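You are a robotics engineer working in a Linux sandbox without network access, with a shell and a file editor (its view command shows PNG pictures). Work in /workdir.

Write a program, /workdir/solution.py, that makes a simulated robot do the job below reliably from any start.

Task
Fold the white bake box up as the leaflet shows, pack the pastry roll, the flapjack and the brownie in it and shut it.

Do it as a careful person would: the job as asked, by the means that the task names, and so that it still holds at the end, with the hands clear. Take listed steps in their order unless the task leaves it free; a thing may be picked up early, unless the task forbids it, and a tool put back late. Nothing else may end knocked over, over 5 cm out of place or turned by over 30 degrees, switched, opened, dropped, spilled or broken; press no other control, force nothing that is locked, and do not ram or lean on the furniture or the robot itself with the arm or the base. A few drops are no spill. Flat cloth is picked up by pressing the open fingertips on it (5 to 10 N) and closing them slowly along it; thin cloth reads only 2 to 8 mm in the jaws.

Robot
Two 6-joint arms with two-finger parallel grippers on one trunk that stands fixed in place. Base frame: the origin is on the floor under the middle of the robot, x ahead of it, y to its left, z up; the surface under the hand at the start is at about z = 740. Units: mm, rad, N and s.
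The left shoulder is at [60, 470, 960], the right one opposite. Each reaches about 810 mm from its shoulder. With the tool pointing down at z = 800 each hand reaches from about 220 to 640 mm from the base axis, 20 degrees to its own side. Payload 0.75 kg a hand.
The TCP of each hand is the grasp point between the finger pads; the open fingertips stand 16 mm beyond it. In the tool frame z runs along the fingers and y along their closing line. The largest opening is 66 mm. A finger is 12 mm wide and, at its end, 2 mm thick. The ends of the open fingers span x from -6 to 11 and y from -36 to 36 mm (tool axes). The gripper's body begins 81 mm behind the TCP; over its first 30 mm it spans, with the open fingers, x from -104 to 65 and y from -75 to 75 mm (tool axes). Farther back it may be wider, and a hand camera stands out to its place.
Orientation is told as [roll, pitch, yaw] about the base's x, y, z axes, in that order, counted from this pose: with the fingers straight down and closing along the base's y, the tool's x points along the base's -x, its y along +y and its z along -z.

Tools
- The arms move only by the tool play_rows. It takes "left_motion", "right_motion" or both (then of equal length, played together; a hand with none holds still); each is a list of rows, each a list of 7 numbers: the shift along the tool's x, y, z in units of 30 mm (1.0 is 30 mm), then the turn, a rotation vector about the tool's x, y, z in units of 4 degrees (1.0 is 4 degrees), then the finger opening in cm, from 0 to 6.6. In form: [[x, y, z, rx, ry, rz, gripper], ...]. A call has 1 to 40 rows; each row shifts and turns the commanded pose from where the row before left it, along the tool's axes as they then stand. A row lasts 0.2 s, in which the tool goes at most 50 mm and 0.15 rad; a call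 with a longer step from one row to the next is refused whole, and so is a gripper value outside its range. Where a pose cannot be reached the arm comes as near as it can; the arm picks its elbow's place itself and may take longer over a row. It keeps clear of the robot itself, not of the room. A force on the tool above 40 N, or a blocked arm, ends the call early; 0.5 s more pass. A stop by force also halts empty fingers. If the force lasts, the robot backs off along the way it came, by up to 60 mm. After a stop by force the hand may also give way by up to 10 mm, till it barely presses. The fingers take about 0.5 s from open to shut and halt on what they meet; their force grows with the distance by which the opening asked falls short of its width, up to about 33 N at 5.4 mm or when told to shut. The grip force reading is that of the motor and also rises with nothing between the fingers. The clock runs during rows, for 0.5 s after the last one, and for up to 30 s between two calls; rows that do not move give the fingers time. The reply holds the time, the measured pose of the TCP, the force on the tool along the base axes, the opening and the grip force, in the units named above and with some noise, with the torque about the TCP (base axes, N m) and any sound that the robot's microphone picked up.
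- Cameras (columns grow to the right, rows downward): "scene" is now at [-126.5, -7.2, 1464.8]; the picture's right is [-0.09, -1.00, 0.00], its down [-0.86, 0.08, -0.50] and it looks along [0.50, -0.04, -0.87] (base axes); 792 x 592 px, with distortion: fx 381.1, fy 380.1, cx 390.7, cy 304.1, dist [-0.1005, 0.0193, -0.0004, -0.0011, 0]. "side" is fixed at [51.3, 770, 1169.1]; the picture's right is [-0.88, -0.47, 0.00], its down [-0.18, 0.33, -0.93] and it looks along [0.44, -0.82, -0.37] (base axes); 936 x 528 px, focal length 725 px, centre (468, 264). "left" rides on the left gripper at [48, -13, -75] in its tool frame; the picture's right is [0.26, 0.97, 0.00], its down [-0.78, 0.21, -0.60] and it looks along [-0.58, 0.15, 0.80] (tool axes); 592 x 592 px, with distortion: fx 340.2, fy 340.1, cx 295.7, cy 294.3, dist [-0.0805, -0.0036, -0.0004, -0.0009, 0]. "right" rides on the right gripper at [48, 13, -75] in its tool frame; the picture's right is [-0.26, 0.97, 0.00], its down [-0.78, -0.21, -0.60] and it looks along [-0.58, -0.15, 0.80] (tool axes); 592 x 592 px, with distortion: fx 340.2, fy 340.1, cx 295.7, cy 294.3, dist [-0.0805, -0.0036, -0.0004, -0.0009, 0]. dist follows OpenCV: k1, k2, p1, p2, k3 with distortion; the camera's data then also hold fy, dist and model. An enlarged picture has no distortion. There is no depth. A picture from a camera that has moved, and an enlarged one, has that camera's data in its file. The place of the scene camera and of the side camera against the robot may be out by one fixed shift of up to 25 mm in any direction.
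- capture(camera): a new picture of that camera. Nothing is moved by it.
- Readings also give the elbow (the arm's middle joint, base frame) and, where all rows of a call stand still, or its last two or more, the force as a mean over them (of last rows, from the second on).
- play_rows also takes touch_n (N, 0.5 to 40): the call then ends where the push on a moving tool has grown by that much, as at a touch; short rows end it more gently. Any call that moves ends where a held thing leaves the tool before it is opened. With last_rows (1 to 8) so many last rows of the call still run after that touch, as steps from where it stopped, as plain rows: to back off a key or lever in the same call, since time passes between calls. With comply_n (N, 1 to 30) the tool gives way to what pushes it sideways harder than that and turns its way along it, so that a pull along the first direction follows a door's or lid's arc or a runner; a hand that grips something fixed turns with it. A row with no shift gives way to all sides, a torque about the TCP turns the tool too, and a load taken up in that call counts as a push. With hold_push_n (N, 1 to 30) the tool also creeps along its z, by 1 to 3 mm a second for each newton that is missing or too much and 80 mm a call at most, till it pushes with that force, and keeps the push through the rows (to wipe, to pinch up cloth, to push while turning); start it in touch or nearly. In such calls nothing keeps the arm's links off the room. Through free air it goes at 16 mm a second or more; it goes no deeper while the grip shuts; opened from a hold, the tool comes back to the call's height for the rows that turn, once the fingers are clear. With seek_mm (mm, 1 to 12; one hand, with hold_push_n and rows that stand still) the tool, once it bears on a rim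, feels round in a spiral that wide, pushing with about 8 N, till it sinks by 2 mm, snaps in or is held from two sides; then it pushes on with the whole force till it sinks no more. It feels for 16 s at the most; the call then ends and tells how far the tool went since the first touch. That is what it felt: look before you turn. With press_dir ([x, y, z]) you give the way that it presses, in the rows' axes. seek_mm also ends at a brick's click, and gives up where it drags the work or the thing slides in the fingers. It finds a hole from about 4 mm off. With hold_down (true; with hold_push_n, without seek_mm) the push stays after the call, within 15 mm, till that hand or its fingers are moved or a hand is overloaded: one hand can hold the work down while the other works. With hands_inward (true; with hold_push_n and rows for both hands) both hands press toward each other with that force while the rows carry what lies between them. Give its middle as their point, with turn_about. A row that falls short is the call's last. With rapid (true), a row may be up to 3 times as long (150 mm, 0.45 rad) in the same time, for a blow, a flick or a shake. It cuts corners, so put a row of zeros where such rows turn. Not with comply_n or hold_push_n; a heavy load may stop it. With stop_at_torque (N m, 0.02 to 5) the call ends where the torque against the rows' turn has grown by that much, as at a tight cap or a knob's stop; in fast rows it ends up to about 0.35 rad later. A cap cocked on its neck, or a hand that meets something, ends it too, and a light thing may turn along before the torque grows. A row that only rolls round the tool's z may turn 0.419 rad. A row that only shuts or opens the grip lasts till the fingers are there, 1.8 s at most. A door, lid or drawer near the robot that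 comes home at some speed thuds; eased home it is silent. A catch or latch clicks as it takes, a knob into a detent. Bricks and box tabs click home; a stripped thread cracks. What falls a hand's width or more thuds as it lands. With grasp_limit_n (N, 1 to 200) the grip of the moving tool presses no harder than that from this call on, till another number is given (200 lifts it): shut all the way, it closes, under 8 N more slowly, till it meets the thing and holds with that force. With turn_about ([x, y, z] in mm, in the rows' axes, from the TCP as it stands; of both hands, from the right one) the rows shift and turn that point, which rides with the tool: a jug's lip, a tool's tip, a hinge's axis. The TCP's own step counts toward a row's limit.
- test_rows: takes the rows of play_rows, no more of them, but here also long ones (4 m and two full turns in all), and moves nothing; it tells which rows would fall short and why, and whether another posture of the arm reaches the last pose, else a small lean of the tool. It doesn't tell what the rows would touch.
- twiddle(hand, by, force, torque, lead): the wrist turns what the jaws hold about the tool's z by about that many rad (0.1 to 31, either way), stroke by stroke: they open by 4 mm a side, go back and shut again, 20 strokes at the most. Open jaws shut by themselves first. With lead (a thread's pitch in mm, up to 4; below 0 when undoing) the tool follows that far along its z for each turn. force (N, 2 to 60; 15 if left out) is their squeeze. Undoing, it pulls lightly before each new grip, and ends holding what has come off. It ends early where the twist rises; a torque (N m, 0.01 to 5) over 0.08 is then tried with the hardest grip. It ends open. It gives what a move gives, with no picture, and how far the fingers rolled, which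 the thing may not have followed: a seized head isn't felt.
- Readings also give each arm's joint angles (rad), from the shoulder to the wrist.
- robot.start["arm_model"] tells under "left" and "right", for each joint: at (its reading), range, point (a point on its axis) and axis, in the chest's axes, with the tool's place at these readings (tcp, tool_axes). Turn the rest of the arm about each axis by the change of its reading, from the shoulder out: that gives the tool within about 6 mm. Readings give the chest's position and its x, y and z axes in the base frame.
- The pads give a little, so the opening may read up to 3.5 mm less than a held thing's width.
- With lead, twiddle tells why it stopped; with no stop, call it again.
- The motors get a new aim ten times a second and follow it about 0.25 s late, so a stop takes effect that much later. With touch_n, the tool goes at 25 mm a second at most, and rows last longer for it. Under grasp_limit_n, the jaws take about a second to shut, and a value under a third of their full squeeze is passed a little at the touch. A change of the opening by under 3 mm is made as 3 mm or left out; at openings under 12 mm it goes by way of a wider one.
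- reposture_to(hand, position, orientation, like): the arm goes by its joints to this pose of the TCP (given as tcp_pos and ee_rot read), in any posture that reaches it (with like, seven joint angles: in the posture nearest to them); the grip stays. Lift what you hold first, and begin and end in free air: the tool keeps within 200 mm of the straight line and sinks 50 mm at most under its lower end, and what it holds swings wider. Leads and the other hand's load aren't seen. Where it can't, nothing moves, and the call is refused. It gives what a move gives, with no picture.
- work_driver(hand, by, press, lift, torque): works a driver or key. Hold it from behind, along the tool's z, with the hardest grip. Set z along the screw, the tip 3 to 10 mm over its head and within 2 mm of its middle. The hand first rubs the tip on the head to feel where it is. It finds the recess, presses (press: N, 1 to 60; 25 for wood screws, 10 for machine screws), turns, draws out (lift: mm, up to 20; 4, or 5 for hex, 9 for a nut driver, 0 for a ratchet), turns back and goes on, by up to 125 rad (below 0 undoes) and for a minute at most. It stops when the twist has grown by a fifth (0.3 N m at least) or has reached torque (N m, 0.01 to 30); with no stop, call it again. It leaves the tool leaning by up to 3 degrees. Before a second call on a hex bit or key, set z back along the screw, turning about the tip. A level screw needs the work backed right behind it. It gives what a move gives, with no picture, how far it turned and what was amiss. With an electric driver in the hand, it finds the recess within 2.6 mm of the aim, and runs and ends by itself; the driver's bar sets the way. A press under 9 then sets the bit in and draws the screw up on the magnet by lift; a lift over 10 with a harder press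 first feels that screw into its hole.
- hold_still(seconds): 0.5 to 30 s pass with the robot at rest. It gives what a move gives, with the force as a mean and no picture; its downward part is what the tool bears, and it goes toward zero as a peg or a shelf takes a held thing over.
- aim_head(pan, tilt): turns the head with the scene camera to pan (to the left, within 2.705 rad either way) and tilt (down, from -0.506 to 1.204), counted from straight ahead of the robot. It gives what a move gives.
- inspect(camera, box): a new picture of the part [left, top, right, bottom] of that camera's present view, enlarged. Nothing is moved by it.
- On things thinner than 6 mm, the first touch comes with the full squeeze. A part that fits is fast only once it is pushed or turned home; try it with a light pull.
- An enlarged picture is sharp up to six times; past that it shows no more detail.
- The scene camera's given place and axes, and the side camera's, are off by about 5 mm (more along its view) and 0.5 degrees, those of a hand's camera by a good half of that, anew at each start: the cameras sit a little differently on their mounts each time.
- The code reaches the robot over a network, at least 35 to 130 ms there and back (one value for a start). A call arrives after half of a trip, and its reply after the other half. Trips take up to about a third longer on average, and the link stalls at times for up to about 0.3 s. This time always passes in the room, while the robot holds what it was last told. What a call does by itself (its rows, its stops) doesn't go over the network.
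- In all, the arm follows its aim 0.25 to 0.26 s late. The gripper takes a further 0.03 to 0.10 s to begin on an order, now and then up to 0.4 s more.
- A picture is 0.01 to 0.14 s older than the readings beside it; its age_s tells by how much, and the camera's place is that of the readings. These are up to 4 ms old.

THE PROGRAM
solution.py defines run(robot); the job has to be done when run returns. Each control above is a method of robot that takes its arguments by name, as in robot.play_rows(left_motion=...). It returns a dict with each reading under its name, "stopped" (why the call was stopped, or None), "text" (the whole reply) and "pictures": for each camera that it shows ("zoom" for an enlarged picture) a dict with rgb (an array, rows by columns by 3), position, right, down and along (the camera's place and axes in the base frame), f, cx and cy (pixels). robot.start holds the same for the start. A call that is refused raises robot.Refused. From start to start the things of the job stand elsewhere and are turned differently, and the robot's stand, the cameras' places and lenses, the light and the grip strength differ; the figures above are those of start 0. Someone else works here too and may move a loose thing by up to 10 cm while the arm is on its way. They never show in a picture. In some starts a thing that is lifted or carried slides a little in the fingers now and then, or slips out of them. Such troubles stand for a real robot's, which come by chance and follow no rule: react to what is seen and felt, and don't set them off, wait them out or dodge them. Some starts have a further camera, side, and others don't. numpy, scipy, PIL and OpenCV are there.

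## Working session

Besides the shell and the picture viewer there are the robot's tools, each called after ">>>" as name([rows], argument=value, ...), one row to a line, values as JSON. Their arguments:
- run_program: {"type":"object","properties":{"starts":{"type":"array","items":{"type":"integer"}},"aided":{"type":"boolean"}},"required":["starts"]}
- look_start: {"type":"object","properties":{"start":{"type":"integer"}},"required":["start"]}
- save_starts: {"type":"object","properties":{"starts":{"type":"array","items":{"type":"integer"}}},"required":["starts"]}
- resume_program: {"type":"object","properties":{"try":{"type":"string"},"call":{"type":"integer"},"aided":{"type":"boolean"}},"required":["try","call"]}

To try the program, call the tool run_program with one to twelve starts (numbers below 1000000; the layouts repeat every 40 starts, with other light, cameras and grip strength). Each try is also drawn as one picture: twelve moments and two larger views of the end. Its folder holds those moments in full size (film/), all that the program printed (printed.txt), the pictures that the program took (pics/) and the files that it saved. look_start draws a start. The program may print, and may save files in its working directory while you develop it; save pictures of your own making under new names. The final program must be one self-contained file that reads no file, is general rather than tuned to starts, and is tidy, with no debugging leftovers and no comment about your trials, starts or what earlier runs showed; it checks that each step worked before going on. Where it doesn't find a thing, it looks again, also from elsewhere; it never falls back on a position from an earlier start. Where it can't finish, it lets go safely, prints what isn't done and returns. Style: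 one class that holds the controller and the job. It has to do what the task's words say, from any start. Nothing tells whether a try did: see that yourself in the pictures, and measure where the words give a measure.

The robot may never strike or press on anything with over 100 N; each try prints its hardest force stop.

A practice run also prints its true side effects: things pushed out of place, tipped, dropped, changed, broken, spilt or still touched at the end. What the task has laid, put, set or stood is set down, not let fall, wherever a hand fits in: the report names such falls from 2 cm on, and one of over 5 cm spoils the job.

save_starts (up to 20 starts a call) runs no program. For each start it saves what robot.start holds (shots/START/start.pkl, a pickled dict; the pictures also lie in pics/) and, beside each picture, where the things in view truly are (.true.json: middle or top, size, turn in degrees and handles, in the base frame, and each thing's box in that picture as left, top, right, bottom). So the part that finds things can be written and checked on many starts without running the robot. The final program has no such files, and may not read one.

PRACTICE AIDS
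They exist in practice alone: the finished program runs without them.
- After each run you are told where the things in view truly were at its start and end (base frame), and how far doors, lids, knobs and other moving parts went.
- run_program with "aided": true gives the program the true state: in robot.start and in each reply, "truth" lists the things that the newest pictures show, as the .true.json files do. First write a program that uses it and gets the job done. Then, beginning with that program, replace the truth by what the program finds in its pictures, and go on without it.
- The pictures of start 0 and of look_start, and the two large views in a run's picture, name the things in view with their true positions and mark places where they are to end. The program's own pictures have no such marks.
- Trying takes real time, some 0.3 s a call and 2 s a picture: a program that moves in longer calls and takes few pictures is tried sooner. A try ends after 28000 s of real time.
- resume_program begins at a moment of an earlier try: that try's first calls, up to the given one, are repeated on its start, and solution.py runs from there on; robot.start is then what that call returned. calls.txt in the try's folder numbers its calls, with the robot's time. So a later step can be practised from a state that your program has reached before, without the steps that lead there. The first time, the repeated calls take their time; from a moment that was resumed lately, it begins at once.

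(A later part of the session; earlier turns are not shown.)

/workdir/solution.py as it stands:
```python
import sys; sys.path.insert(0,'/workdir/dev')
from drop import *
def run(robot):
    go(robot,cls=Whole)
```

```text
truly, at the end (base frame, mm): white bake box middle [364.0, -135.0, 741.0], turned -160.0 degrees; pastry roll middle [315.0, -165.0, 757.0], turned -65.0 degrees; white bake box inside top [365.0, -137.0, 743.0], turned -160.0 degrees; flapjack middle [424.0, -120.0, 754.0], turned -67.0 degrees; brownie middle [374.0, -149.0, 755.0], turned -160.0 degrees; orange t-shirt middle [534.0, 554.0, 775.0], its own corners (two of the hem, then the upper outer ends) [[593.0, 579.0, 741.0], [543.0, 531.0, 741.0], [428.0, 565.0, 741.0], [509.0, 593.0, 741.0]], the middle of its top edge [518.0, 575.0, 817.0], 17% lying open; lens cloth middle [487.0, -776.0, 756.0], its own corners [[459.0, -701.0, 741.0], [468.0, -782.0, 741.0], [552.0, -892.0, 741.0], [429.0, -802.0, 741.0]], 24% lying open; baking sheet middle [474.0, 248.0, 744.0], turned -110.0 degrees; white bake box right back ear middle [329.0, -224.0, 767.0], turned to 89.5 degrees (shut 90.0, open 0.0); white bake box back wall middle [390.0, -206.0, 767.0], turned to 87.6 degrees (shut 90.0, open 0.0); white bake box right lid wing middle [284.0, -169.0, 772.0], turned to 89.1 degrees (shut 90.0, open 0.0); white bake box right side middle [278.0, -166.0, 767.0], turned to 89.4 degrees (shut 90.0, open 0.0)
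truly, parts that move: white bake box right side turns from 90 (shut) to 0 (open) degrees: 0 at the start, 0 to 140.5 on the way, 89.4 at the end; white bake box back wall turns from 90 (shut) to 0 (open) degrees: -0 at the start, -1 to 90.5 on the way, 87.6 at the end; white bake box front wall turns from 90 (shut) to 0 (open) degrees: -0 at the start, -1.4 to 91.9 on the way, 89.4 at the end; white bake box right back ear turns from 90 (shut) to 0 (open) degrees: 0 at the start, -9 to 152.4 on the way, 89.5 at the end; white bake box right front ear turns from 90 (shut) to 0 (open) degrees: -0 at the start, -8.8 to 143.1 on the way, 89.6 at the end; white bake box wall top turns from 90 (shut) to 0 (open) degrees: -0 at the start, -0.4 to 90.3 on the way, 88.3 at the end; white bake box left side turns from 90 (shut) to 0 (open) degrees: 0 at the start, 0 to 142.4 on the way, 89.4 at the end; white bake box inner wall turns from 90 (shut) to 0 (open) degrees: -0 at the start, -0.7 to 109.7 on the way, 90.9 at the end
[867] trying again, as let go pa 0.43
[921] trying again, as let go fl 0.28
[988] trying again, as let go br 0.11
ended at step 19 call 1101 time 2509.7

start 3: the program ran to its end; ended at 2470 s after 1069 calls; force stops 0; side effects: bake brownie was dropped, not set down; brownie was let fall 7 cm into its place; picture: runs/096_start3/film.png
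truly, at the start (base frame, mm): white bake box middle [444.0, -196.0, 741.0], turned 24.0 degrees; pastry roll middle [509.0, 335.0, 758.0], turned -6.0 degrees; white bake box inside top [443.0, -194.0, 743.0], turned 24.0 degrees; flapjack middle [496.0, 262.0, 755.0], turned -15.0 degrees; brownie middle [483.0, 185.0, 756.0], turned -2.0 degrees; white bake box left lid wing middle [267.0, -58.0, 741.0], turned to 0.0 degrees (shut 90.0, open 0.0); white bake box left back ear middle [297.0, -152.0, 741.0], turned to 0.0 degrees (shut 90.0, open 0.0); baking sheet middle [496.0, 262.0, 744.0], turned -10.0 degrees; white bake box lid middle [366.0, -18.0, 741.0], turned to 0.0 degrees (shut 90.0, open 0.0); white bake box lid flap middle [330.0, 64.0, 741.0], turned to 0.0 degrees (shut 90.0, open 0.0); white bake box back wall middle [404.0, -105.0, 741.0], turned to -0.0 degrees (shut 90.0, open 0.0); white bake box left side middle [336.0, -243.0, 741.0], turned to 0.0 degrees (shut 90.0, open 0.0); white bake box right lid wing middle [462.0, 27.0, 741.0], turned to 0.0 degrees (shut 90.0, open 0.0); white bake box right back ear middle [511.0, -58.0, 741.0], turned to 0.0 degrees (shut 90.0, open 0.0); white bake box left front ear middle [377.0, -335.0, 741.0], turned to -0.0 degrees (shut 90.0, open 0.0); white bake box right side middle [551.0, -149.0, 741.0], turned to 0.0 degrees (shut 90.0, open 0.0)
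truly, at the end (base frame, mm): 
truly, parts that move: white bake box left lid wing turns from 90 (shut) to 0 (open) degrees: 0 at the start, 0 to 161.5 on the way, 90.4 at the end; white bake box left back ear turns from 90 (shut) to 0 (open) degrees: 0 at the start, -7.7 to 152.1 on the way, 89.2 at the end; white bake box lid turns from 90 (shut) to 0 (open) degrees: 0 at the start, -0.1 to 4.9 on the way, -0.1 at the end; white bake box lid flap turns from 90 (shut) to 0 (open) degrees: 0 at the start, 0 to 99.2 on the way, 57.5 at the end; white bake box back wall turns from 90 (shut) to 0 (open) degrees: -0 at the start, -0.9 to 70.7 on the way, 31.4 at the end; white bake box left side turns from 90 (shut) to 0 (open) degrees: 0 at the start, 0 to 139.9 on the way, 89.2 at the end; white bake box right lid wing turns from 90 (shut) to 0 (open) degrees: 0 at the start, 0 to 153.6 on the way, 91.4 at the end; white bake box right back ear turns from 90 (shut) to 0 (open) degrees: 0 at the start, -10.2 to 152.2 on the way, 89.3 at the end
[825] trying again, as let go pa 0.45
[879] trying again, as let go fl 0.23
[963] trying again, as let go br 0.65
[1065] stopped, as the brownie is not to be seen; not done: pack the brownie, shut the lid
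ended at step 17 call 1069 time 2470.0

start 9: the program ran to its end; ended at 2344 s after 997 calls; force stops 0; side effects: bake brownie was dropped, not set down; bake roll was dropped, not set down; pastry roll was let fall 6 cm into its place; brownie was let fall 6 cm into its place; picture: runs/096_start9/film.png
truly, at the start (base frame, mm): white bake box middle [421.0, -256.0, 741.0], turned 157.0 degrees; pastry roll middle [423.0, 109.0, 758.0], turned 164.0 degrees; white bake box inside top [420.0, -258.0, 743.0], turned 157.0 degrees; flapjack middle [448.0, 180.0, 755.0], turned 155.0 degrees; brownie middle [475.0, 253.0, 756.0], turned 168.0 degrees; white bake box right front ear middle [353.0, -118.0, 741.0], turned to -0.0 degrees (shut 90.0, open 0.0); white bake box right side middle [313.0, -210.0, 741.0], turned to 0.0 degrees (shut 90.0, open 0.0); white bake box front wall middle [460.0, -165.0, 741.0], turned to -0.0 degrees (shut 90.0, open 0.0); white bake box wall top middle [472.0, -138.0, 741.0], turned to -0.0 degrees (shut 90.0, open 0.0); baking sheet middle [448.0, 180.0, 744.0], turned 160.0 degrees; white bake box inner wall middle [483.0, -112.0, 741.0], turned to -0.0 degrees (shut 90.0, open 0.0); white bake box right back ear middle [274.0, -301.0, 741.0], turned to 0.0 degrees (shut 90.0, open 0.0); white bake box back wall middle [381.0, -348.0, 741.0], turned to -0.0 degrees (shut 90.0, open 0.0); white bake box left front ear middle [568.0, -211.0, 741.0], turned to -0.0 degrees (shut 90.0, open 0.0); white bake box left side middle [529.0, -303.0, 741.0], turned to 0.0 degrees (shut 90.0, open 0.0); white bake box left back ear middle [489.0, -394.0, 741.0], turned to 0.0 degrees (shut 90.0, open 0.0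)
truly, at the end (base frame, mm): white bake box middle [357.0, -140.0, 741.0], turned -162.0 degrees; pastry roll middle [302.0, -161.0, 757.0], turned 109.0 degrees; white bake box inside top [357.0, -141.0, 743.0], turned -162.0 degrees; flapjack middle [411.0, -129.0, 754.0], turned 107.0 degrees; brownie middle [362.0, -146.0, 767.0], turned 113.0 degrees; orange t-shirt middle [534.0, 454.0, 775.0], its own corners (two of the hem, then the upper outer ends) [[594.0, 478.0, 741.0], [543.0, 431.0, 741.0], [428.0, 465.0, 741.0], [510.0, 493.0, 741.0]], the middle of its top edge [518.0, 475.0, 817.0], 17% lying open; white bake box right back ear middle [318.0, -226.0, 767.0], turned to 89.4 degrees (shut 90.0, open 0.0); baking sheet middle [448.0, 180.0, 744.0], turned 160.0 degrees; white bake box back wall middle [380.0, -211.0, 767.0], turned to 87.5 degrees (shut 90.0, open 0.0); lens cloth middle [487.0, -876.0, 756.0], its own corners [[459.0, -802.0, 741.0], [467.0, -883.0, 741.0], [551.0, -992.0, 741.0], [429.0, -902.0, 741.0]], 24% lying open; white bake box right lid wing middle [276.0, -169.0, 773.0], turned to 92.7 degrees (shut 90.0, open 0.0); white bake box right side middle [269.0, -167.0, 767.0], turned to 89.3 degrees (shut 90.0, open 0.0)
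truly, parts that move: white bake box right front ear turns from 90 (shut) to 0 (open) degrees: -0 at the start, -11.5 to 142.5 on the way, 89.6 at the end; white bake box right side turns from 90 (shut) to 0 (open) degrees: 0 at the start, 0 to 141.7 on the way, 89.3 at the end; white bake box front wall turns from 90 (shut) to 0 (open) degrees: -0 at the start, -1.5 to 93.3 on the way, 89.4 at the end; white bake box wall top turns from 90 (shut) to 0 (open) degrees: -0 at the start, -0.5 to 97.5 on the way, 89.5 at the end; white bake box inner wall turns from 90 (shut) to 0 (open) degrees: -0 at the start, -0 to 108.3 on the way, 89.7 at the end; white bake box right back ear turns from 90 (shut) to 0 (open) degrees: 0 at the start, -11.8 to 153.3 on the way, 89.4 at the end; white bake box back wall turns from 90 (shut) to 0 (open) degrees: -0 at the start, -0.6 to 90.5 on the way, 87.5 at the end; white bake box left front ear turns from 90 (shut) to 0 (open) degrees: -0 at the start, -12.1 to 140.7 on the way, 89.6 at the end
[764] trying again, as let go pa 0.96
[826] trying again, as let go fl 0.41
[848] trying again, as stopped in row 4 (left hand): the held thing left the tool; the commanded pose is now the measured one
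[923] trying again, as let go br 0.94
ended at step 19 call 997 time 2344.3

start 12: the program ran to its end; ended at 2140 s after 921 calls; force stops 0; side effects: bake roll broken; bake flapjack is still touched; picture: runs/096_start12/film.png
truly, at the start (base frame, mm): white bake box middle [448.0, -120.0, 741.0], turned -158.0 degrees; pastry roll middle [469.0, 172.0, 758.0], turned -98.0 degrees; white bake box inside top [449.0, -122.0, 743.0], turned -158.0 degrees; flapjack middle [396.0, 188.0, 755.0], turned -107.0 degrees; brownie middle [320.0, 205.0, 756.0], turned -94.0 degrees; baking sheet middle [396.0, 188.0, 744.0], turned -102.0 degrees; white bake box inner wall middle [389.0, 25.0, 741.0], turned to -0.0 degrees (shut 90.0, open 0.0); white bake box right front ear middle [302.0, -72.0, 741.0], turned to -0.0 degrees (shut 90.0, open 0.0); white bake box wall top middle [400.0, -1.0, 741.0], turned to -0.0 degrees (shut 90.0, open 0.0); white bake box right side middle [340.0, -164.0, 741.0], turned to 0.0 degrees (shut 90.0, open 0.0); white bake box front wall middle [411.0, -28.0, 741.0], turned to -0.0 degrees (shut 90.0, open 0.0); white bake box left front ear middle [519.0, 17.0, 741.0], turned to -0.0 degrees (shut 90.0, open 0.0); white bake box right back ear middle [378.0, -256.0, 741.0], turned to 0.0 degrees (shut 90.0, open 0.0); white bake box back wall middle [486.0, -213.0, 741.0], turned to -0.0 degrees (shut 90.0, open 0.0); orange t-shirt middle [584.0, 504.0, 775.0], its own corners (two of the hem, then the upper outer ends) [[644.0, 528.0, 741.0], [593.0, 481.0, 741.0], [478.0, 515.0, 741.0], [560.0, 543.0, 741.0]], the middle of its top edge [568.0, 525.0, 817.0], 17% lying open; white bake box left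 side middle [557.0, -76.0, 741.0], turned to 0.0 degrees (shut 90.0, open 0.0)
truly, at the end (base frame, mm): white bake box middle [372.0, -149.0, 741.0], turned -161.0 degrees; pastry roll middle [332.0, -160.0, 750.0], turned -71.0 degrees; white bake box inside top [372.0, -151.0, 743.0], turned -161.0 degrees; flapjack middle [396.0, 187.0, 825.0], turned -107.0 degrees; brownie middle [320.0, 205.0, 756.0], turned -94.0 degrees; baking sheet middle [396.0, 188.0, 744.0], turned -102.0 degrees; white bake box left front ear middle [407.0, -61.0, 767.0], turned to 89.6 degrees (shut 90.0, open 0.0); white bake box lid flap middle [451.0, -376.0, 855.0], turned to 57.3 degrees (shut 90.0, open 0.0); white bake box right lid wing middle [347.0, -340.0, 819.0], turned to 91.6 degrees (shut 90.0, open 0.0); white bake box wall top middle [348.0, -82.0, 793.0], turned to 90.2 degrees (shut 90.0, open 0.0); white bake box front wall middle [347.0, -79.0, 767.0], turned to 89.4 degrees (shut 90.0, open 0.0); white bake box inner wall middle [349.0, -86.0, 767.0], turned to 89.0 degrees (shut 90.0, open 0.0); white bake box right front ear middle [289.0, -103.0, 767.0], turned to 89.6 degrees (shut 90.0, open 0.0); white bake box left side middle [458.0, -119.0, 767.0], turned to 89.3 degrees (shut 90.0, open 0.0); white bake box lid middle [431.0, -318.0, 800.0], turned to -0.7 degrees (shut 90.0, open 0.0); orange t-shirt middle [584.0, 504.0, 775.0], its own corners (two of the hem, then the upper outer ends) [[644.0, 528.0, 741.0], [593.0, 481.0, 741.0], [478.0, 515.0, 741.0], [560.0, 543.0, 741.0]], the middle of its top edge [568.0, 525.0, 817.0], 17% lying open
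truly, parts that move: white bake box inner wall turns from 90 (shut) to 0 (open) degrees: -0 at the start, -0 to 108.6 on the way, 89 at the end; white bake box right front ear turns from 90 (shut) to 0 (open) degrees: -0 at the start, -3.8 to 143.6 on the way, 89.6 at the end; white bake box wall top turns from 90 (shut) to 0 (open) degrees: -0 at the start, -0.4 to 93.3 on the way, 90.2 at the end; white bake box right side turns from 90 (shut) to 0 (open) degrees: 0 at the start, 0 to 137.2 on the way, 89.3 at the end; white bake box front wall turns from 90 (shut) to 0 (open) degrees: -0 at the start, -0.8 to 99 on the way, 89.4 at the end; white bake box left front ear turns from 90 (shut) to 0 (open) degrees: -0 at the start, -2.5 to 141.1 on the way, 89.6 at the end; white bake box right back ear turns from 90 (shut) to 0 (open) degrees: 0 at the start, -3.8 to 152.4 on the way, 89.3 at the end; white bake box back wall turns from 90 (shut) to 0 (open) degrees: -0 at the start, -1.3 to 70.7 on the way, 29.7 at the end
[773] trying again, as let go pa 0.58
[894] trying again, as the left hand cannot reach [ 342. -170.  753.]
Traceback (most recent call last):
  File "/workdir/dev/wrap.py", line 139, in go
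    try: j.work()
         ~~~~~~^^
  File "/workdir/dev/final.py", line 1853, in work
    steps[0][1]()
    ~~~~~~~~~~~^^
  File "/workdir/dev/wrap.py", line 125, in g
    self.step=k; self.mark(); self.note(f"=== {k} {name} t={self.last['time']:.0f}"); f(); self.say('= end',every=True); self.step=k+1; self.mark()
                                                                                      ~^^
  File "/workdir/dev/final.py", line 1845, in <lambda>
    *[(f'pack the {name}', lambda name=name: self.pack(name)) for name in BAKES],
                                             ~~~~~~~~~^^^^^^
  File "/workdir/dev/final.py", line 1702, in pack
    self.insist(lambda: self.packed(name), act, 10)
    ~~~~~~~~~~~^^^^^^^^^^^^^^^^^^^^^^^^^^^^^^^^^^^^
  File "/workdir/dev/wrap.py", line 121, in insist
    return super().insist(done,logged,tries,measure)
           ~~~~~~~~~~~~~~^^^^^^^^^^^^^^^^^^^^^^^^^^^
  File "/workdir/dev/final.py", line 1096, in insist
    act()
    ~~~^^
  File "/workdir/dev/wrap.py", line 119, in logged
    try: act()
         ~~~^^
  File "/workdir/dev/final.py", line 1699, in act
    self.put(name)
    ~~~~~~~~^^^^^^
  File "/workdir/dev/final.py", line 1633, in put
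    self.set_down(name, *self.holding(name, (*lane[:2], self.box[2] - 90), lean))
    ~~~~~~~~~~~~~^^^^^^^^^^^^^^^^^^^^^^^^^^^^^^^^^^^^^^^^^^^^^^^^^^^^^^^^^^^^^^^^
  File "/workdir/dev/drop.py", line 61, in set_down
    q=self.goal[LEFT]+u*(self.solve(LEFT,tip+70*EZ,tool)-self.goal[LEFT]); p,t=self.tip_pose(LEFT,q); p[2]=max(p[2],TABLE+82)
                         ~~~~~~~~~~~~~~~~~~~~~~~~~~~~~~~^~~~~~~~~~~~~~~~
TypeError: unsupported operand type(s) for -: 'NoneType' and 'float'
ended at step 16 call 921 time 2140.0

start 27: the program ran to its end; ended at 2543 s after 1111 calls; force stops 0; side effects: bake roll was dropped, not set down; pastry roll was let fall 6 cm into its place; picture: runs/096_start27/film.png
truly, at the start (base frame, mm): white bake box middle [490.0, -186.0, 741.0], turned 175.0 degrees; pastry roll middle [451.0, 93.0, 758.0], turned -76.0 degrees; white bake box inside top [490.0, -188.0, 743.0], turned 175.0 degrees; flapjack middle [377.0, 80.0, 755.0], turned -85.0 degrees; brownie middle [300.0, 67.0, 756.0], turned -72.0 degrees; baking sheet middle [377.0, 80.0, 744.0], turned -80.0 degrees; white bake box right side middle [374.0, -175.0, 741.0], turned to 0.0 degrees (shut 90.0, open 0.0); white bake box right back ear middle [364.0, -274.0, 741.0], turned to 0.0 degrees (shut 90.0, open 0.0); white bake box right front ear middle [383.0, -76.0, 741.0], turned to -0.0 degrees (shut 90.0, open 0.0); white bake box back wall middle [481.0, -286.0, 741.0], turned to -0.0 degrees (shut 90.0, open 0.0); white bake box front wall middle [500.0, -87.0, 741.0], turned to -0.0 degrees (shut 90.0, open 0.0); white bake box wall top middle [502.0, -58.0, 741.0], turned to -0.0 degrees (shut 90.0, open 0.0); white bake box right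 lid wing middle [366.0, -373.0, 741.0], turned to 0.0 degrees (shut 90.0, open 0.0); white bake box inner wall middle [505.0, -30.0, 741.0], turned to -0.0 degrees (shut 90.0, open 0.0); white bake box lid middle [472.0, -380.0, 741.0], turned to 0.0 degrees (shut 90.0, open 0.0); white bake box left side middle [607.0, -197.0, 741.0], turned to 0.0 degrees (shut 90.0, open 0.0)
truly, at the end (base frame, mm): white bake box middle [366.0, -135.0, 741.0], turned -161.0 degrees; pastry roll middle [310.0, -159.0, 757.0], turned -65.0 degrees; white bake box inside top [367.0, -137.0, 743.0], turned -161.0 degrees; flapjack middle [420.0, -118.0, 754.0], turned -72.0 degrees; brownie middle [374.0, -155.0, 768.0], turned -71.0 degrees; orange t-shirt middle [584.0, 454.0, 775.0], its own corners (two of the hem, then the upper outer ends) [[644.0, 479.0, 741.0], [593.0, 431.0, 741.0], [478.0, 465.0, 741.0], [559.0, 493.0, 741.0]], the middle of its top edge [568.0, 475.0, 817.0], 17% lying open; white bake box right back ear middle [330.0, -223.0, 767.0], turned to 89.4 degrees (shut 90.0, open 0.0); white bake box back wall middle [391.0, -206.0, 767.0], turned to 87.4 degrees (shut 90.0, open 0.0); white bake box right lid wing middle [285.0, -167.0, 775.0], turned to 88.3 degrees (shut 90.0, open 0.0); lens cloth middle [537.0, -876.0, 756.0], its own corners [[509.0, -801.0, 741.0], [518.0, -882.0, 741.0], [602.0, -992.0, 741.0], [479.0, -902.0, 741.0]], 24% lying open; white bake box right side middle [280.0, -165.0, 767.0], turned to 89.2 degrees (shut 90.0, open 0.0)
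truly, parts that move: white bake box right side turns from 90 (shut) to 0 (open) degrees: 0 at the start, 0 to 139.6 on the way, 89.2 at the end; white bake box right back ear turns from 90 (shut) to 0 (open) degrees: 0 at the start, -7.2 to 153.1 on the way, 89.4 at the end; white bake box right front ear turns from 90 (shut) to 0 (open) degrees: -0 at the start, -7 to 140.8 on the way, 89.6 at the end; white bake box back wall turns from 90 (shut) to 0 (open) degrees: -0 at the start, -1 to 90.5 on the way, 87.4 at the end; white bake box front wall turns from 90 (shut) to 0 (open) degrees: -0 at the start, -1.4 to 93.6 on the way, 89.4 at the end; white bake box wall top turns from 90 (shut) to 0 (open) degrees: -0 at the start, -0.6 to 97.5 on the way, 87.8 at the end; white bake box right lid wing turns from 90 (shut) to 0 (open) degrees: 0 at the start, 0 to 152.5 on the way, 88.3 at the end; white bake box inner wall turns from 90 (shut) to 0 (open) degrees: -0 at the start, -1.3 to 108.6 on the way, 91.4 at the end
[825] trying again, as let go pa 0.90
[890] trying again, as let go fl 0.18
[983] trying again, as let go br 0.53
ended at step 19 call 1111 time 2542.6

start 33: the program ran to its end; ended at 2376 s after 1061 calls; force stops 0; side effects: none; picture: runs/096_start33/film.png
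truly, at the start (base frame, mm): white bake box middle [392.0, -229.0, 741.0], turned -167.0 degrees; pastry roll middle [468.0, 188.0, 758.0], turned -24.0 degrees; white bake box inside top [393.0, -230.0, 743.0], turned -167.0 degrees; flapjack middle [433.0, 122.0, 755.0], turned -33.0 degrees; brownie middle [396.0, 53.0, 756.0], turned -20.0 degrees; white bake box back wall middle [415.0, -326.0, 741.0], turned to -0.0 degrees (shut 90.0, open 0.0); baking sheet middle [433.0, 122.0, 744.0], turned -28.0 degrees; white bake box right side middle [278.0, -256.0, 741.0], turned to 0.0 degrees (shut 90.0, open 0.0); white bake box right back ear middle [301.0, -352.0, 741.0], turned to 0.0 degrees (shut 90.0, open 0.0); white bake box left side middle [506.0, -202.0, 741.0], turned to 0.0 degrees (shut 90.0, open 0.0); white bake box left back ear middle [529.0, -298.0, 741.0], turned to 0.0 degrees (shut 90.0, open 0.0); white bake box front wall middle [369.0, -131.0, 741.0], turned to -0.0 degrees (shut 90.0, open 0.0); white bake box lid middle [437.0, -418.0, 741.0], turned to 0.0 degrees (shut 90.0, open 0.0); white bake box inner wall middle [356.0, -76.0, 741.0], turned to -0.0 degrees (shut 90.0, open 0.0); white bake box right lid wing middle [334.0, -445.0, 741.0], turned to 0.0 degrees (shut 90.0, open 0.0); white bake box right front ear middle [255.0, -158.0, 741.0], turned to -0.0 degrees (shut 90.0, open 0.0)
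truly, at the end (base frame, mm): white bake box middle [356.0, -137.0, 741.0], turned -163.0 degrees; pastry roll middle [300.0, -160.0, 757.0], turned -65.0 degrees; white bake box inside top [356.0, -139.0, 743.0], turned -163.0 degrees; flapjack middle [412.0, -119.0, 754.0], turned -75.0 degrees; brownie middle [365.0, -149.0, 755.0], turned -70.0 degrees; orange t-shirt middle [534.0, 454.0, 775.0], its own corners (two of the hem, then the upper outer ends) [[594.0, 478.0, 741.0], [543.0, 431.0, 741.0], [428.0, 465.0, 741.0], [510.0, 493.0, 741.0]], the middle of its top edge [518.0, 475.0, 817.0], 17% lying open; white bake box right back ear middle [317.0, -224.0, 767.0], turned to 89.4 degrees (shut 90.0, open 0.0); white bake box back wall middle [378.0, -209.0, 767.0], turned to 87.5 degrees (shut 90.0, open 0.0); lens cloth middle [487.0, -876.0, 756.0], its own corners [[459.0, -802.0, 741.0], [467.0, -883.0, 741.0], [551.0, -992.0, 741.0], [429.0, -902.0, 741.0]], 24% lying open; white bake box right lid wing middle [273.0, -168.0, 773.0], turned to 87.9 degrees (shut 90.0, open 0.0); white bake box right side middle [268.0, -165.0, 767.0], turned to 89.3 degrees (shut 90.0, open 0.0); white bake box left back ear middle [437.0, -186.0, 767.0], turned to 89.4 degrees (shut 90.0, open 0.0); baking sheet middle [432.0, 128.0, 744.0], turned -28.0 degrees
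truly, parts that move: white bake box back wall turns from 90 (shut) to 0 (open) degrees: -0 at the start, -1 to 90.5 on the way, 87.5 at the end; white bake box right side turns from 90 (shut) to 0 (open) degrees: 0 at the start, 0 to 139.7 on the way, 89.3 at the end; white bake box right back ear turns from 90 (shut) to 0 (open) degrees: 0 at the start, -7.4 to 152 on the way, 89.4 at the end; white bake box left side turns from 90 (shut) to 0 (open) degrees: 0 at the start, 0 to 142.3 on the way, 89.3 at the end; white bake box left back ear turns from 90 (shut) to 0 (open) degrees: 0 at the start, -12.9 to 152.2 on the way, 89.4 at the end; white bake box front wall turns from 90 (shut) to 0 (open) degrees: -0 at the start, -2.3 to 97.1 on the way, 89.4 at the end; white bake box lid turns from 90 (shut) to 0 (open) degrees: 0 at the start, -0.8 to 92.7 on the way, 92.7 at the end; white bake box inner wall turns from 90 (shut) to 0 (open) degrees: -0 at the start, -0 to 108.6 on the way, 89.5 at the end
[804] trying again, as let go pa 0.22
[864] trying again, as let go fl 0.46
[938] trying again, as let go br 0.33
ended at step 19 call 1061 time 2375.6

start 6: the program ran to its end; ended at 1933 s after 868 calls; force stops 0; side effects: pastry roll was let fall 5 cm into its place; picture: runs/096_start6/film.png
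truly, at the start (base frame, mm): white bake box middle [416.0, -116.0, 741.0], turned -164.0 degrees; pastry roll middle [324.0, 270.0, 758.0], turned 80.0 degrees; white bake box inside top [416.0, -118.0, 743.0], turned -164.0 degrees; flapjack middle [396.0, 252.0, 755.0], turned 71.0 degrees; brownie middle [472.0, 234.0, 756.0], turned 84.0 degrees; white bake box front wall middle [389.0, -20.0, 741.0], turned to -0.0 degrees (shut 90.0, open 0.0); baking sheet middle [396.0, 252.0, 744.0], turned 76.0 degrees; white bake box wall top middle [381.0, 8.0, 741.0], turned to -0.0 degrees (shut 90.0, open 0.0); white bake box right front ear middle [276.0, -51.0, 741.0], turned to -0.0 degrees (shut 90.0, open 0.0); white bake box inner wall middle [374.0, 35.0, 741.0], turned to -0.0 degrees (shut 90.0, open 0.0); white bake box right side middle [303.0, -147.0, 741.0], turned to 0.0 degrees (shut 90.0, open 0.0); white bake box left front ear middle [502.0, 12.0, 741.0], turned to -0.0 degrees (shut 90.0, open 0.0); white bake box back wall middle [443.0, -212.0, 741.0], turned to -0.0 degrees (shut 90.0, open 0.0); white bake box left side middle [529.0, -84.0, 741.0], turned to 0.0 degrees (shut 90.0, open 0.0); white bake box right back ear middle [330.0, -243.0, 741.0], turned to 0.0 degrees (shut 90.0, open 0.0); white bake box left back ear middle [555.0, -180.0, 741.0], turned to 0.0 degrees (shut 90.0, open 0.0)
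truly, at the end (base frame, mm): white bake box middle [366.0, -134.0, 741.0], turned -162.0 degrees; pastry roll middle [370.0, -112.0, 781.0], turned 104.0 degrees; white bake box inside top [367.0, -136.0, 743.0], turned -162.0 degrees; flapjack middle [328.0, -150.0, 754.0], turned 105.0 degrees; brownie middle [472.0, 234.0, 756.0], turned 84.0 degrees; white bake box lid flap middle [440.0, -358.0, 865.0], turned to 50.9 degrees (shut 90.0, open 0.0); white bake box right lid wing middle [336.0, -321.0, 825.0], turned to 88.4 degrees (shut 90.0, open 0.0); orange t-shirt middle [534.0, 604.0, 775.0], its own corners (two of the hem, then the upper outer ends) [[593.0, 629.0, 741.0], [543.0, 581.0, 741.0], [428.0, 615.0, 741.0], [509.0, 643.0, 741.0]], the middle of its top edge [518.0, 625.0, 817.0], 17% lying open; lens cloth middle [487.0, -726.0, 756.0], its own corners [[459.0, -651.0, 741.0], [468.0, -732.0, 741.0], [552.0, -842.0, 741.0], [429.0, -752.0, 741.0]], 24% lying open; white bake box lid middle [421.0, -301.0, 807.0], turned to -0.2 degrees (shut 90.0, open 0.0); baking sheet middle [396.0, 252.0, 744.0], turned 76.0 degrees; white bake box left lid wing middle [501.0, -266.0, 825.0], turned to 90.0 degrees (shut 90.0, open 0.0); white bake box right back ear middle [328.0, -222.0, 767.0], turned to 89.5 degrees (shut 90.0, open 0.0); white bake box back wall middle [396.0, -225.0, 755.0], turned to 32.9 degrees (shut 90.0, open 0.0); white bake box right side middle [279.0, -163.0, 767.0], turned to 89.2 degrees (shut 90.0, open 0.0)
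truly, parts that move: white bake box front wall turns from 90 (shut) to 0 (open) degrees: -0 at the start, -1.8 to 94.6 on the way, 89.4 at the end; white bake box wall top turns from 90 (shut) to 0 (open) degrees: -0 at the start, -0.5 to 97.4 on the way, 90.3 at the end; white bake box right front ear turns from 90 (shut) to 0 (open) degrees: -0 at the start, -8.4 to 142.2 on the way, 89.6 at the end; white bake box inner wall turns from 90 (shut) to 0 (open) degrees: -0 at the start, -0 to 108.8 on the way, 88.9 at the end; white bake box right side turns from 90 (shut) to 0 (open) degrees: 0 at the start, 0 to 140.3 on the way, 89.2 at the end; white bake box left front ear turns from 90 (shut) to 0 (open) degrees: -0 at the start, -12.1 to 137.8 on the way, 89.6 at the end; white bake box back wall turns from 90 (shut) to 0 (open) degrees: -0 at the start, -0.9 to 73.7 on the way, 32.9 at the end; white bake box left side turns from 90 (shut) to 0 (open) degrees: 0 at the start, 0 to 142 on the way, 89.2 at the end
[813] trying again, as let go pa 0.87
[864] stopped, as the flapjack is not to be seen; not done: pack the flapjack, pack the brownie, shut the lid
ended at step 16 call 868 time 1932.9

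start 1: the program ran to its end; ended at 2456 s after 1125 calls; force stops 0; side effects: none; picture: runs/096_start1/film.png
truly, at the start (base frame, mm): white bake box middle [410.0, -187.0, 741.0], turned -177.0 degrees; pastry roll middle [395.0, 247.0, 758.0], turned 52.0 degrees; white bake box inside top [410.0, -189.0, 743.0], turned -177.0 degrees; flapjack middle [451.0, 197.0, 755.0], turned 43.0 degrees; brownie middle [509.0, 145.0, 756.0], turned 56.0 degrees; white bake box right front ear middle [288.0, -94.0, 741.0], turned to -0.0 degrees (shut 90.0, open 0.0); white bake box front wall middle [404.0, -87.0, 741.0], turned to -0.0 degrees (shut 90.0, open 0.0); white bake box wall top middle [403.0, -59.0, 741.0], turned to -0.0 degrees (shut 90.0, open 0.0); white bake box right side middle [293.0, -194.0, 741.0], turned to 0.0 degrees (shut 90.0, open 0.0); white bake box inner wall middle [401.0, -30.0, 741.0], turned to -0.0 degrees (shut 90.0, open 0.0); white bake box right back ear middle [299.0, -293.0, 741.0], turned to 0.0 degrees (shut 90.0, open 0.0); white bake box left front ear middle [521.0, -80.0, 741.0], turned to -0.0 degrees (shut 90.0, open 0.0); white bake box back wall middle [416.0, -287.0, 741.0], turned to -0.0 degrees (shut 90.0, open 0.0); baking sheet middle [451.0, 197.0, 744.0], turned 48.0 degrees; white bake box left side middle [527.0, -180.0, 741.0], turned to 0.0 degrees (shut 90.0, open 0.0); white bake box left back ear middle [533.0, -279.0, 741.0], turned to 0.0 degrees (shut 90.0, open 0.0)
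truly, at the end (base frame, mm): white bake box middle [358.0, -131.0, 741.0], turned -161.0 degrees; pastry roll middle [305.0, -157.0, 757.0], turned -68.0 degrees; white bake box inside top [359.0, -133.0, 743.0], turned -161.0 degrees; flapjack middle [412.0, -121.0, 754.0], turned -73.0 degrees; brownie middle [363.0, -140.0, 755.0], turned 19.0 degrees; orange t-shirt middle [534.0, 504.0, 775.0], its own corners (two of the hem, then the upper outer ends) [[594.0, 528.0, 741.0], [543.0, 481.0, 741.0], [428.0, 515.0, 741.0], [510.0, 543.0, 741.0]], the middle of its top edge [518.0, 525.0, 817.0], 17% lying open; lens cloth middle [487.0, -826.0, 756.0], its own corners [[459.0, -752.0, 741.0], [467.0, -833.0, 741.0], [551.0, -942.0, 741.0], [429.0, -852.0, 741.0]], 24% lying open; white bake box right back ear middle [322.0, -219.0, 767.0], turned to 89.4 degrees (shut 90.0, open 0.0); baking sheet middle [451.0, 197.0, 744.0], turned 48.0 degrees; white bake box back wall middle [383.0, -202.0, 767.0], turned to 87.5 degrees (shut 90.0, open 0.0); white bake box right lid wing middle [277.0, -164.0, 772.0], turned to 89.0 degrees (shut 90.0, open 0.0); white bake box right side middle [271.0, -162.0, 767.0], turned to 89.3 degrees (shut 90.0, open 0.0)
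truly, parts that move: white bake box right front ear turns from 90 (shut) to 0 (open) degrees: -0 at the start, -10.2 to 142.2 on the way, 89.6 at the end; white bake box front wall turns from 90 (shut) to 0 (open) degrees: -0 at the start, -0.6 to 93.5 on the way, 89.4 at the end; white bake box wall top turns from 90 (shut) to 0 (open) degrees: -0 at the start, -0.4 to 96.6 on the way, 89.2 at the end; white bake box right side turns from 90 (shut) to 0 (open) degrees: 0 at the start, 0 to 141.1 on the way, 89.3 at the end; white bake box inner wall turns from 90 (shut) to 0 (open) degrees: -0 at the start, -1.1 to 108.6 on the way, 90 at the end; white bake box right back ear turns from 90 (shut) to 0 (open) degrees: 0 at the start, -10.4 to 152.6 on the way, 89.4 at the end; white bake box left front ear turns from 90 (shut) to 0 (open) degrees: -0 at the start, -11.7 to 139 on the way, 89.6 at the end; white bake box back wall turns from 90 (shut) to 0 (open) degrees: -0 at the start, -0.8 to 90.5 on the way, 87.5 at the end
[850] trying again, as let go pa 0.53
[901] trying again, as let go fl 0.32
[936] trying again, as stopped in row 4 (left hand): the held thing left the tool; the commanded pose is now the measured one
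[1011] trying again, as let go br 0.14
ended at step 19 call 1125 time 2455.6
```

```bash
cd /workdir && cp dev/final_093.py solution.py && wc -l solution.py dev/final.py src/*.py && ls && ls runs 2>/dev/null | tail -5
```

```text
  1781 solution.py
  1864 dev/final.py
   592 src/p1.py
   495 src/p2.py
   777 src/p3.py
  5509 total
build.sh
dev
geo.py
go.sh
gx.sh
lg
lk
pics
rect.py
rs
runs
shots
solution.py
src
src_080
src_093
start0
v
096_start27
096_start3
096_start33
096_start6
096_start9
```

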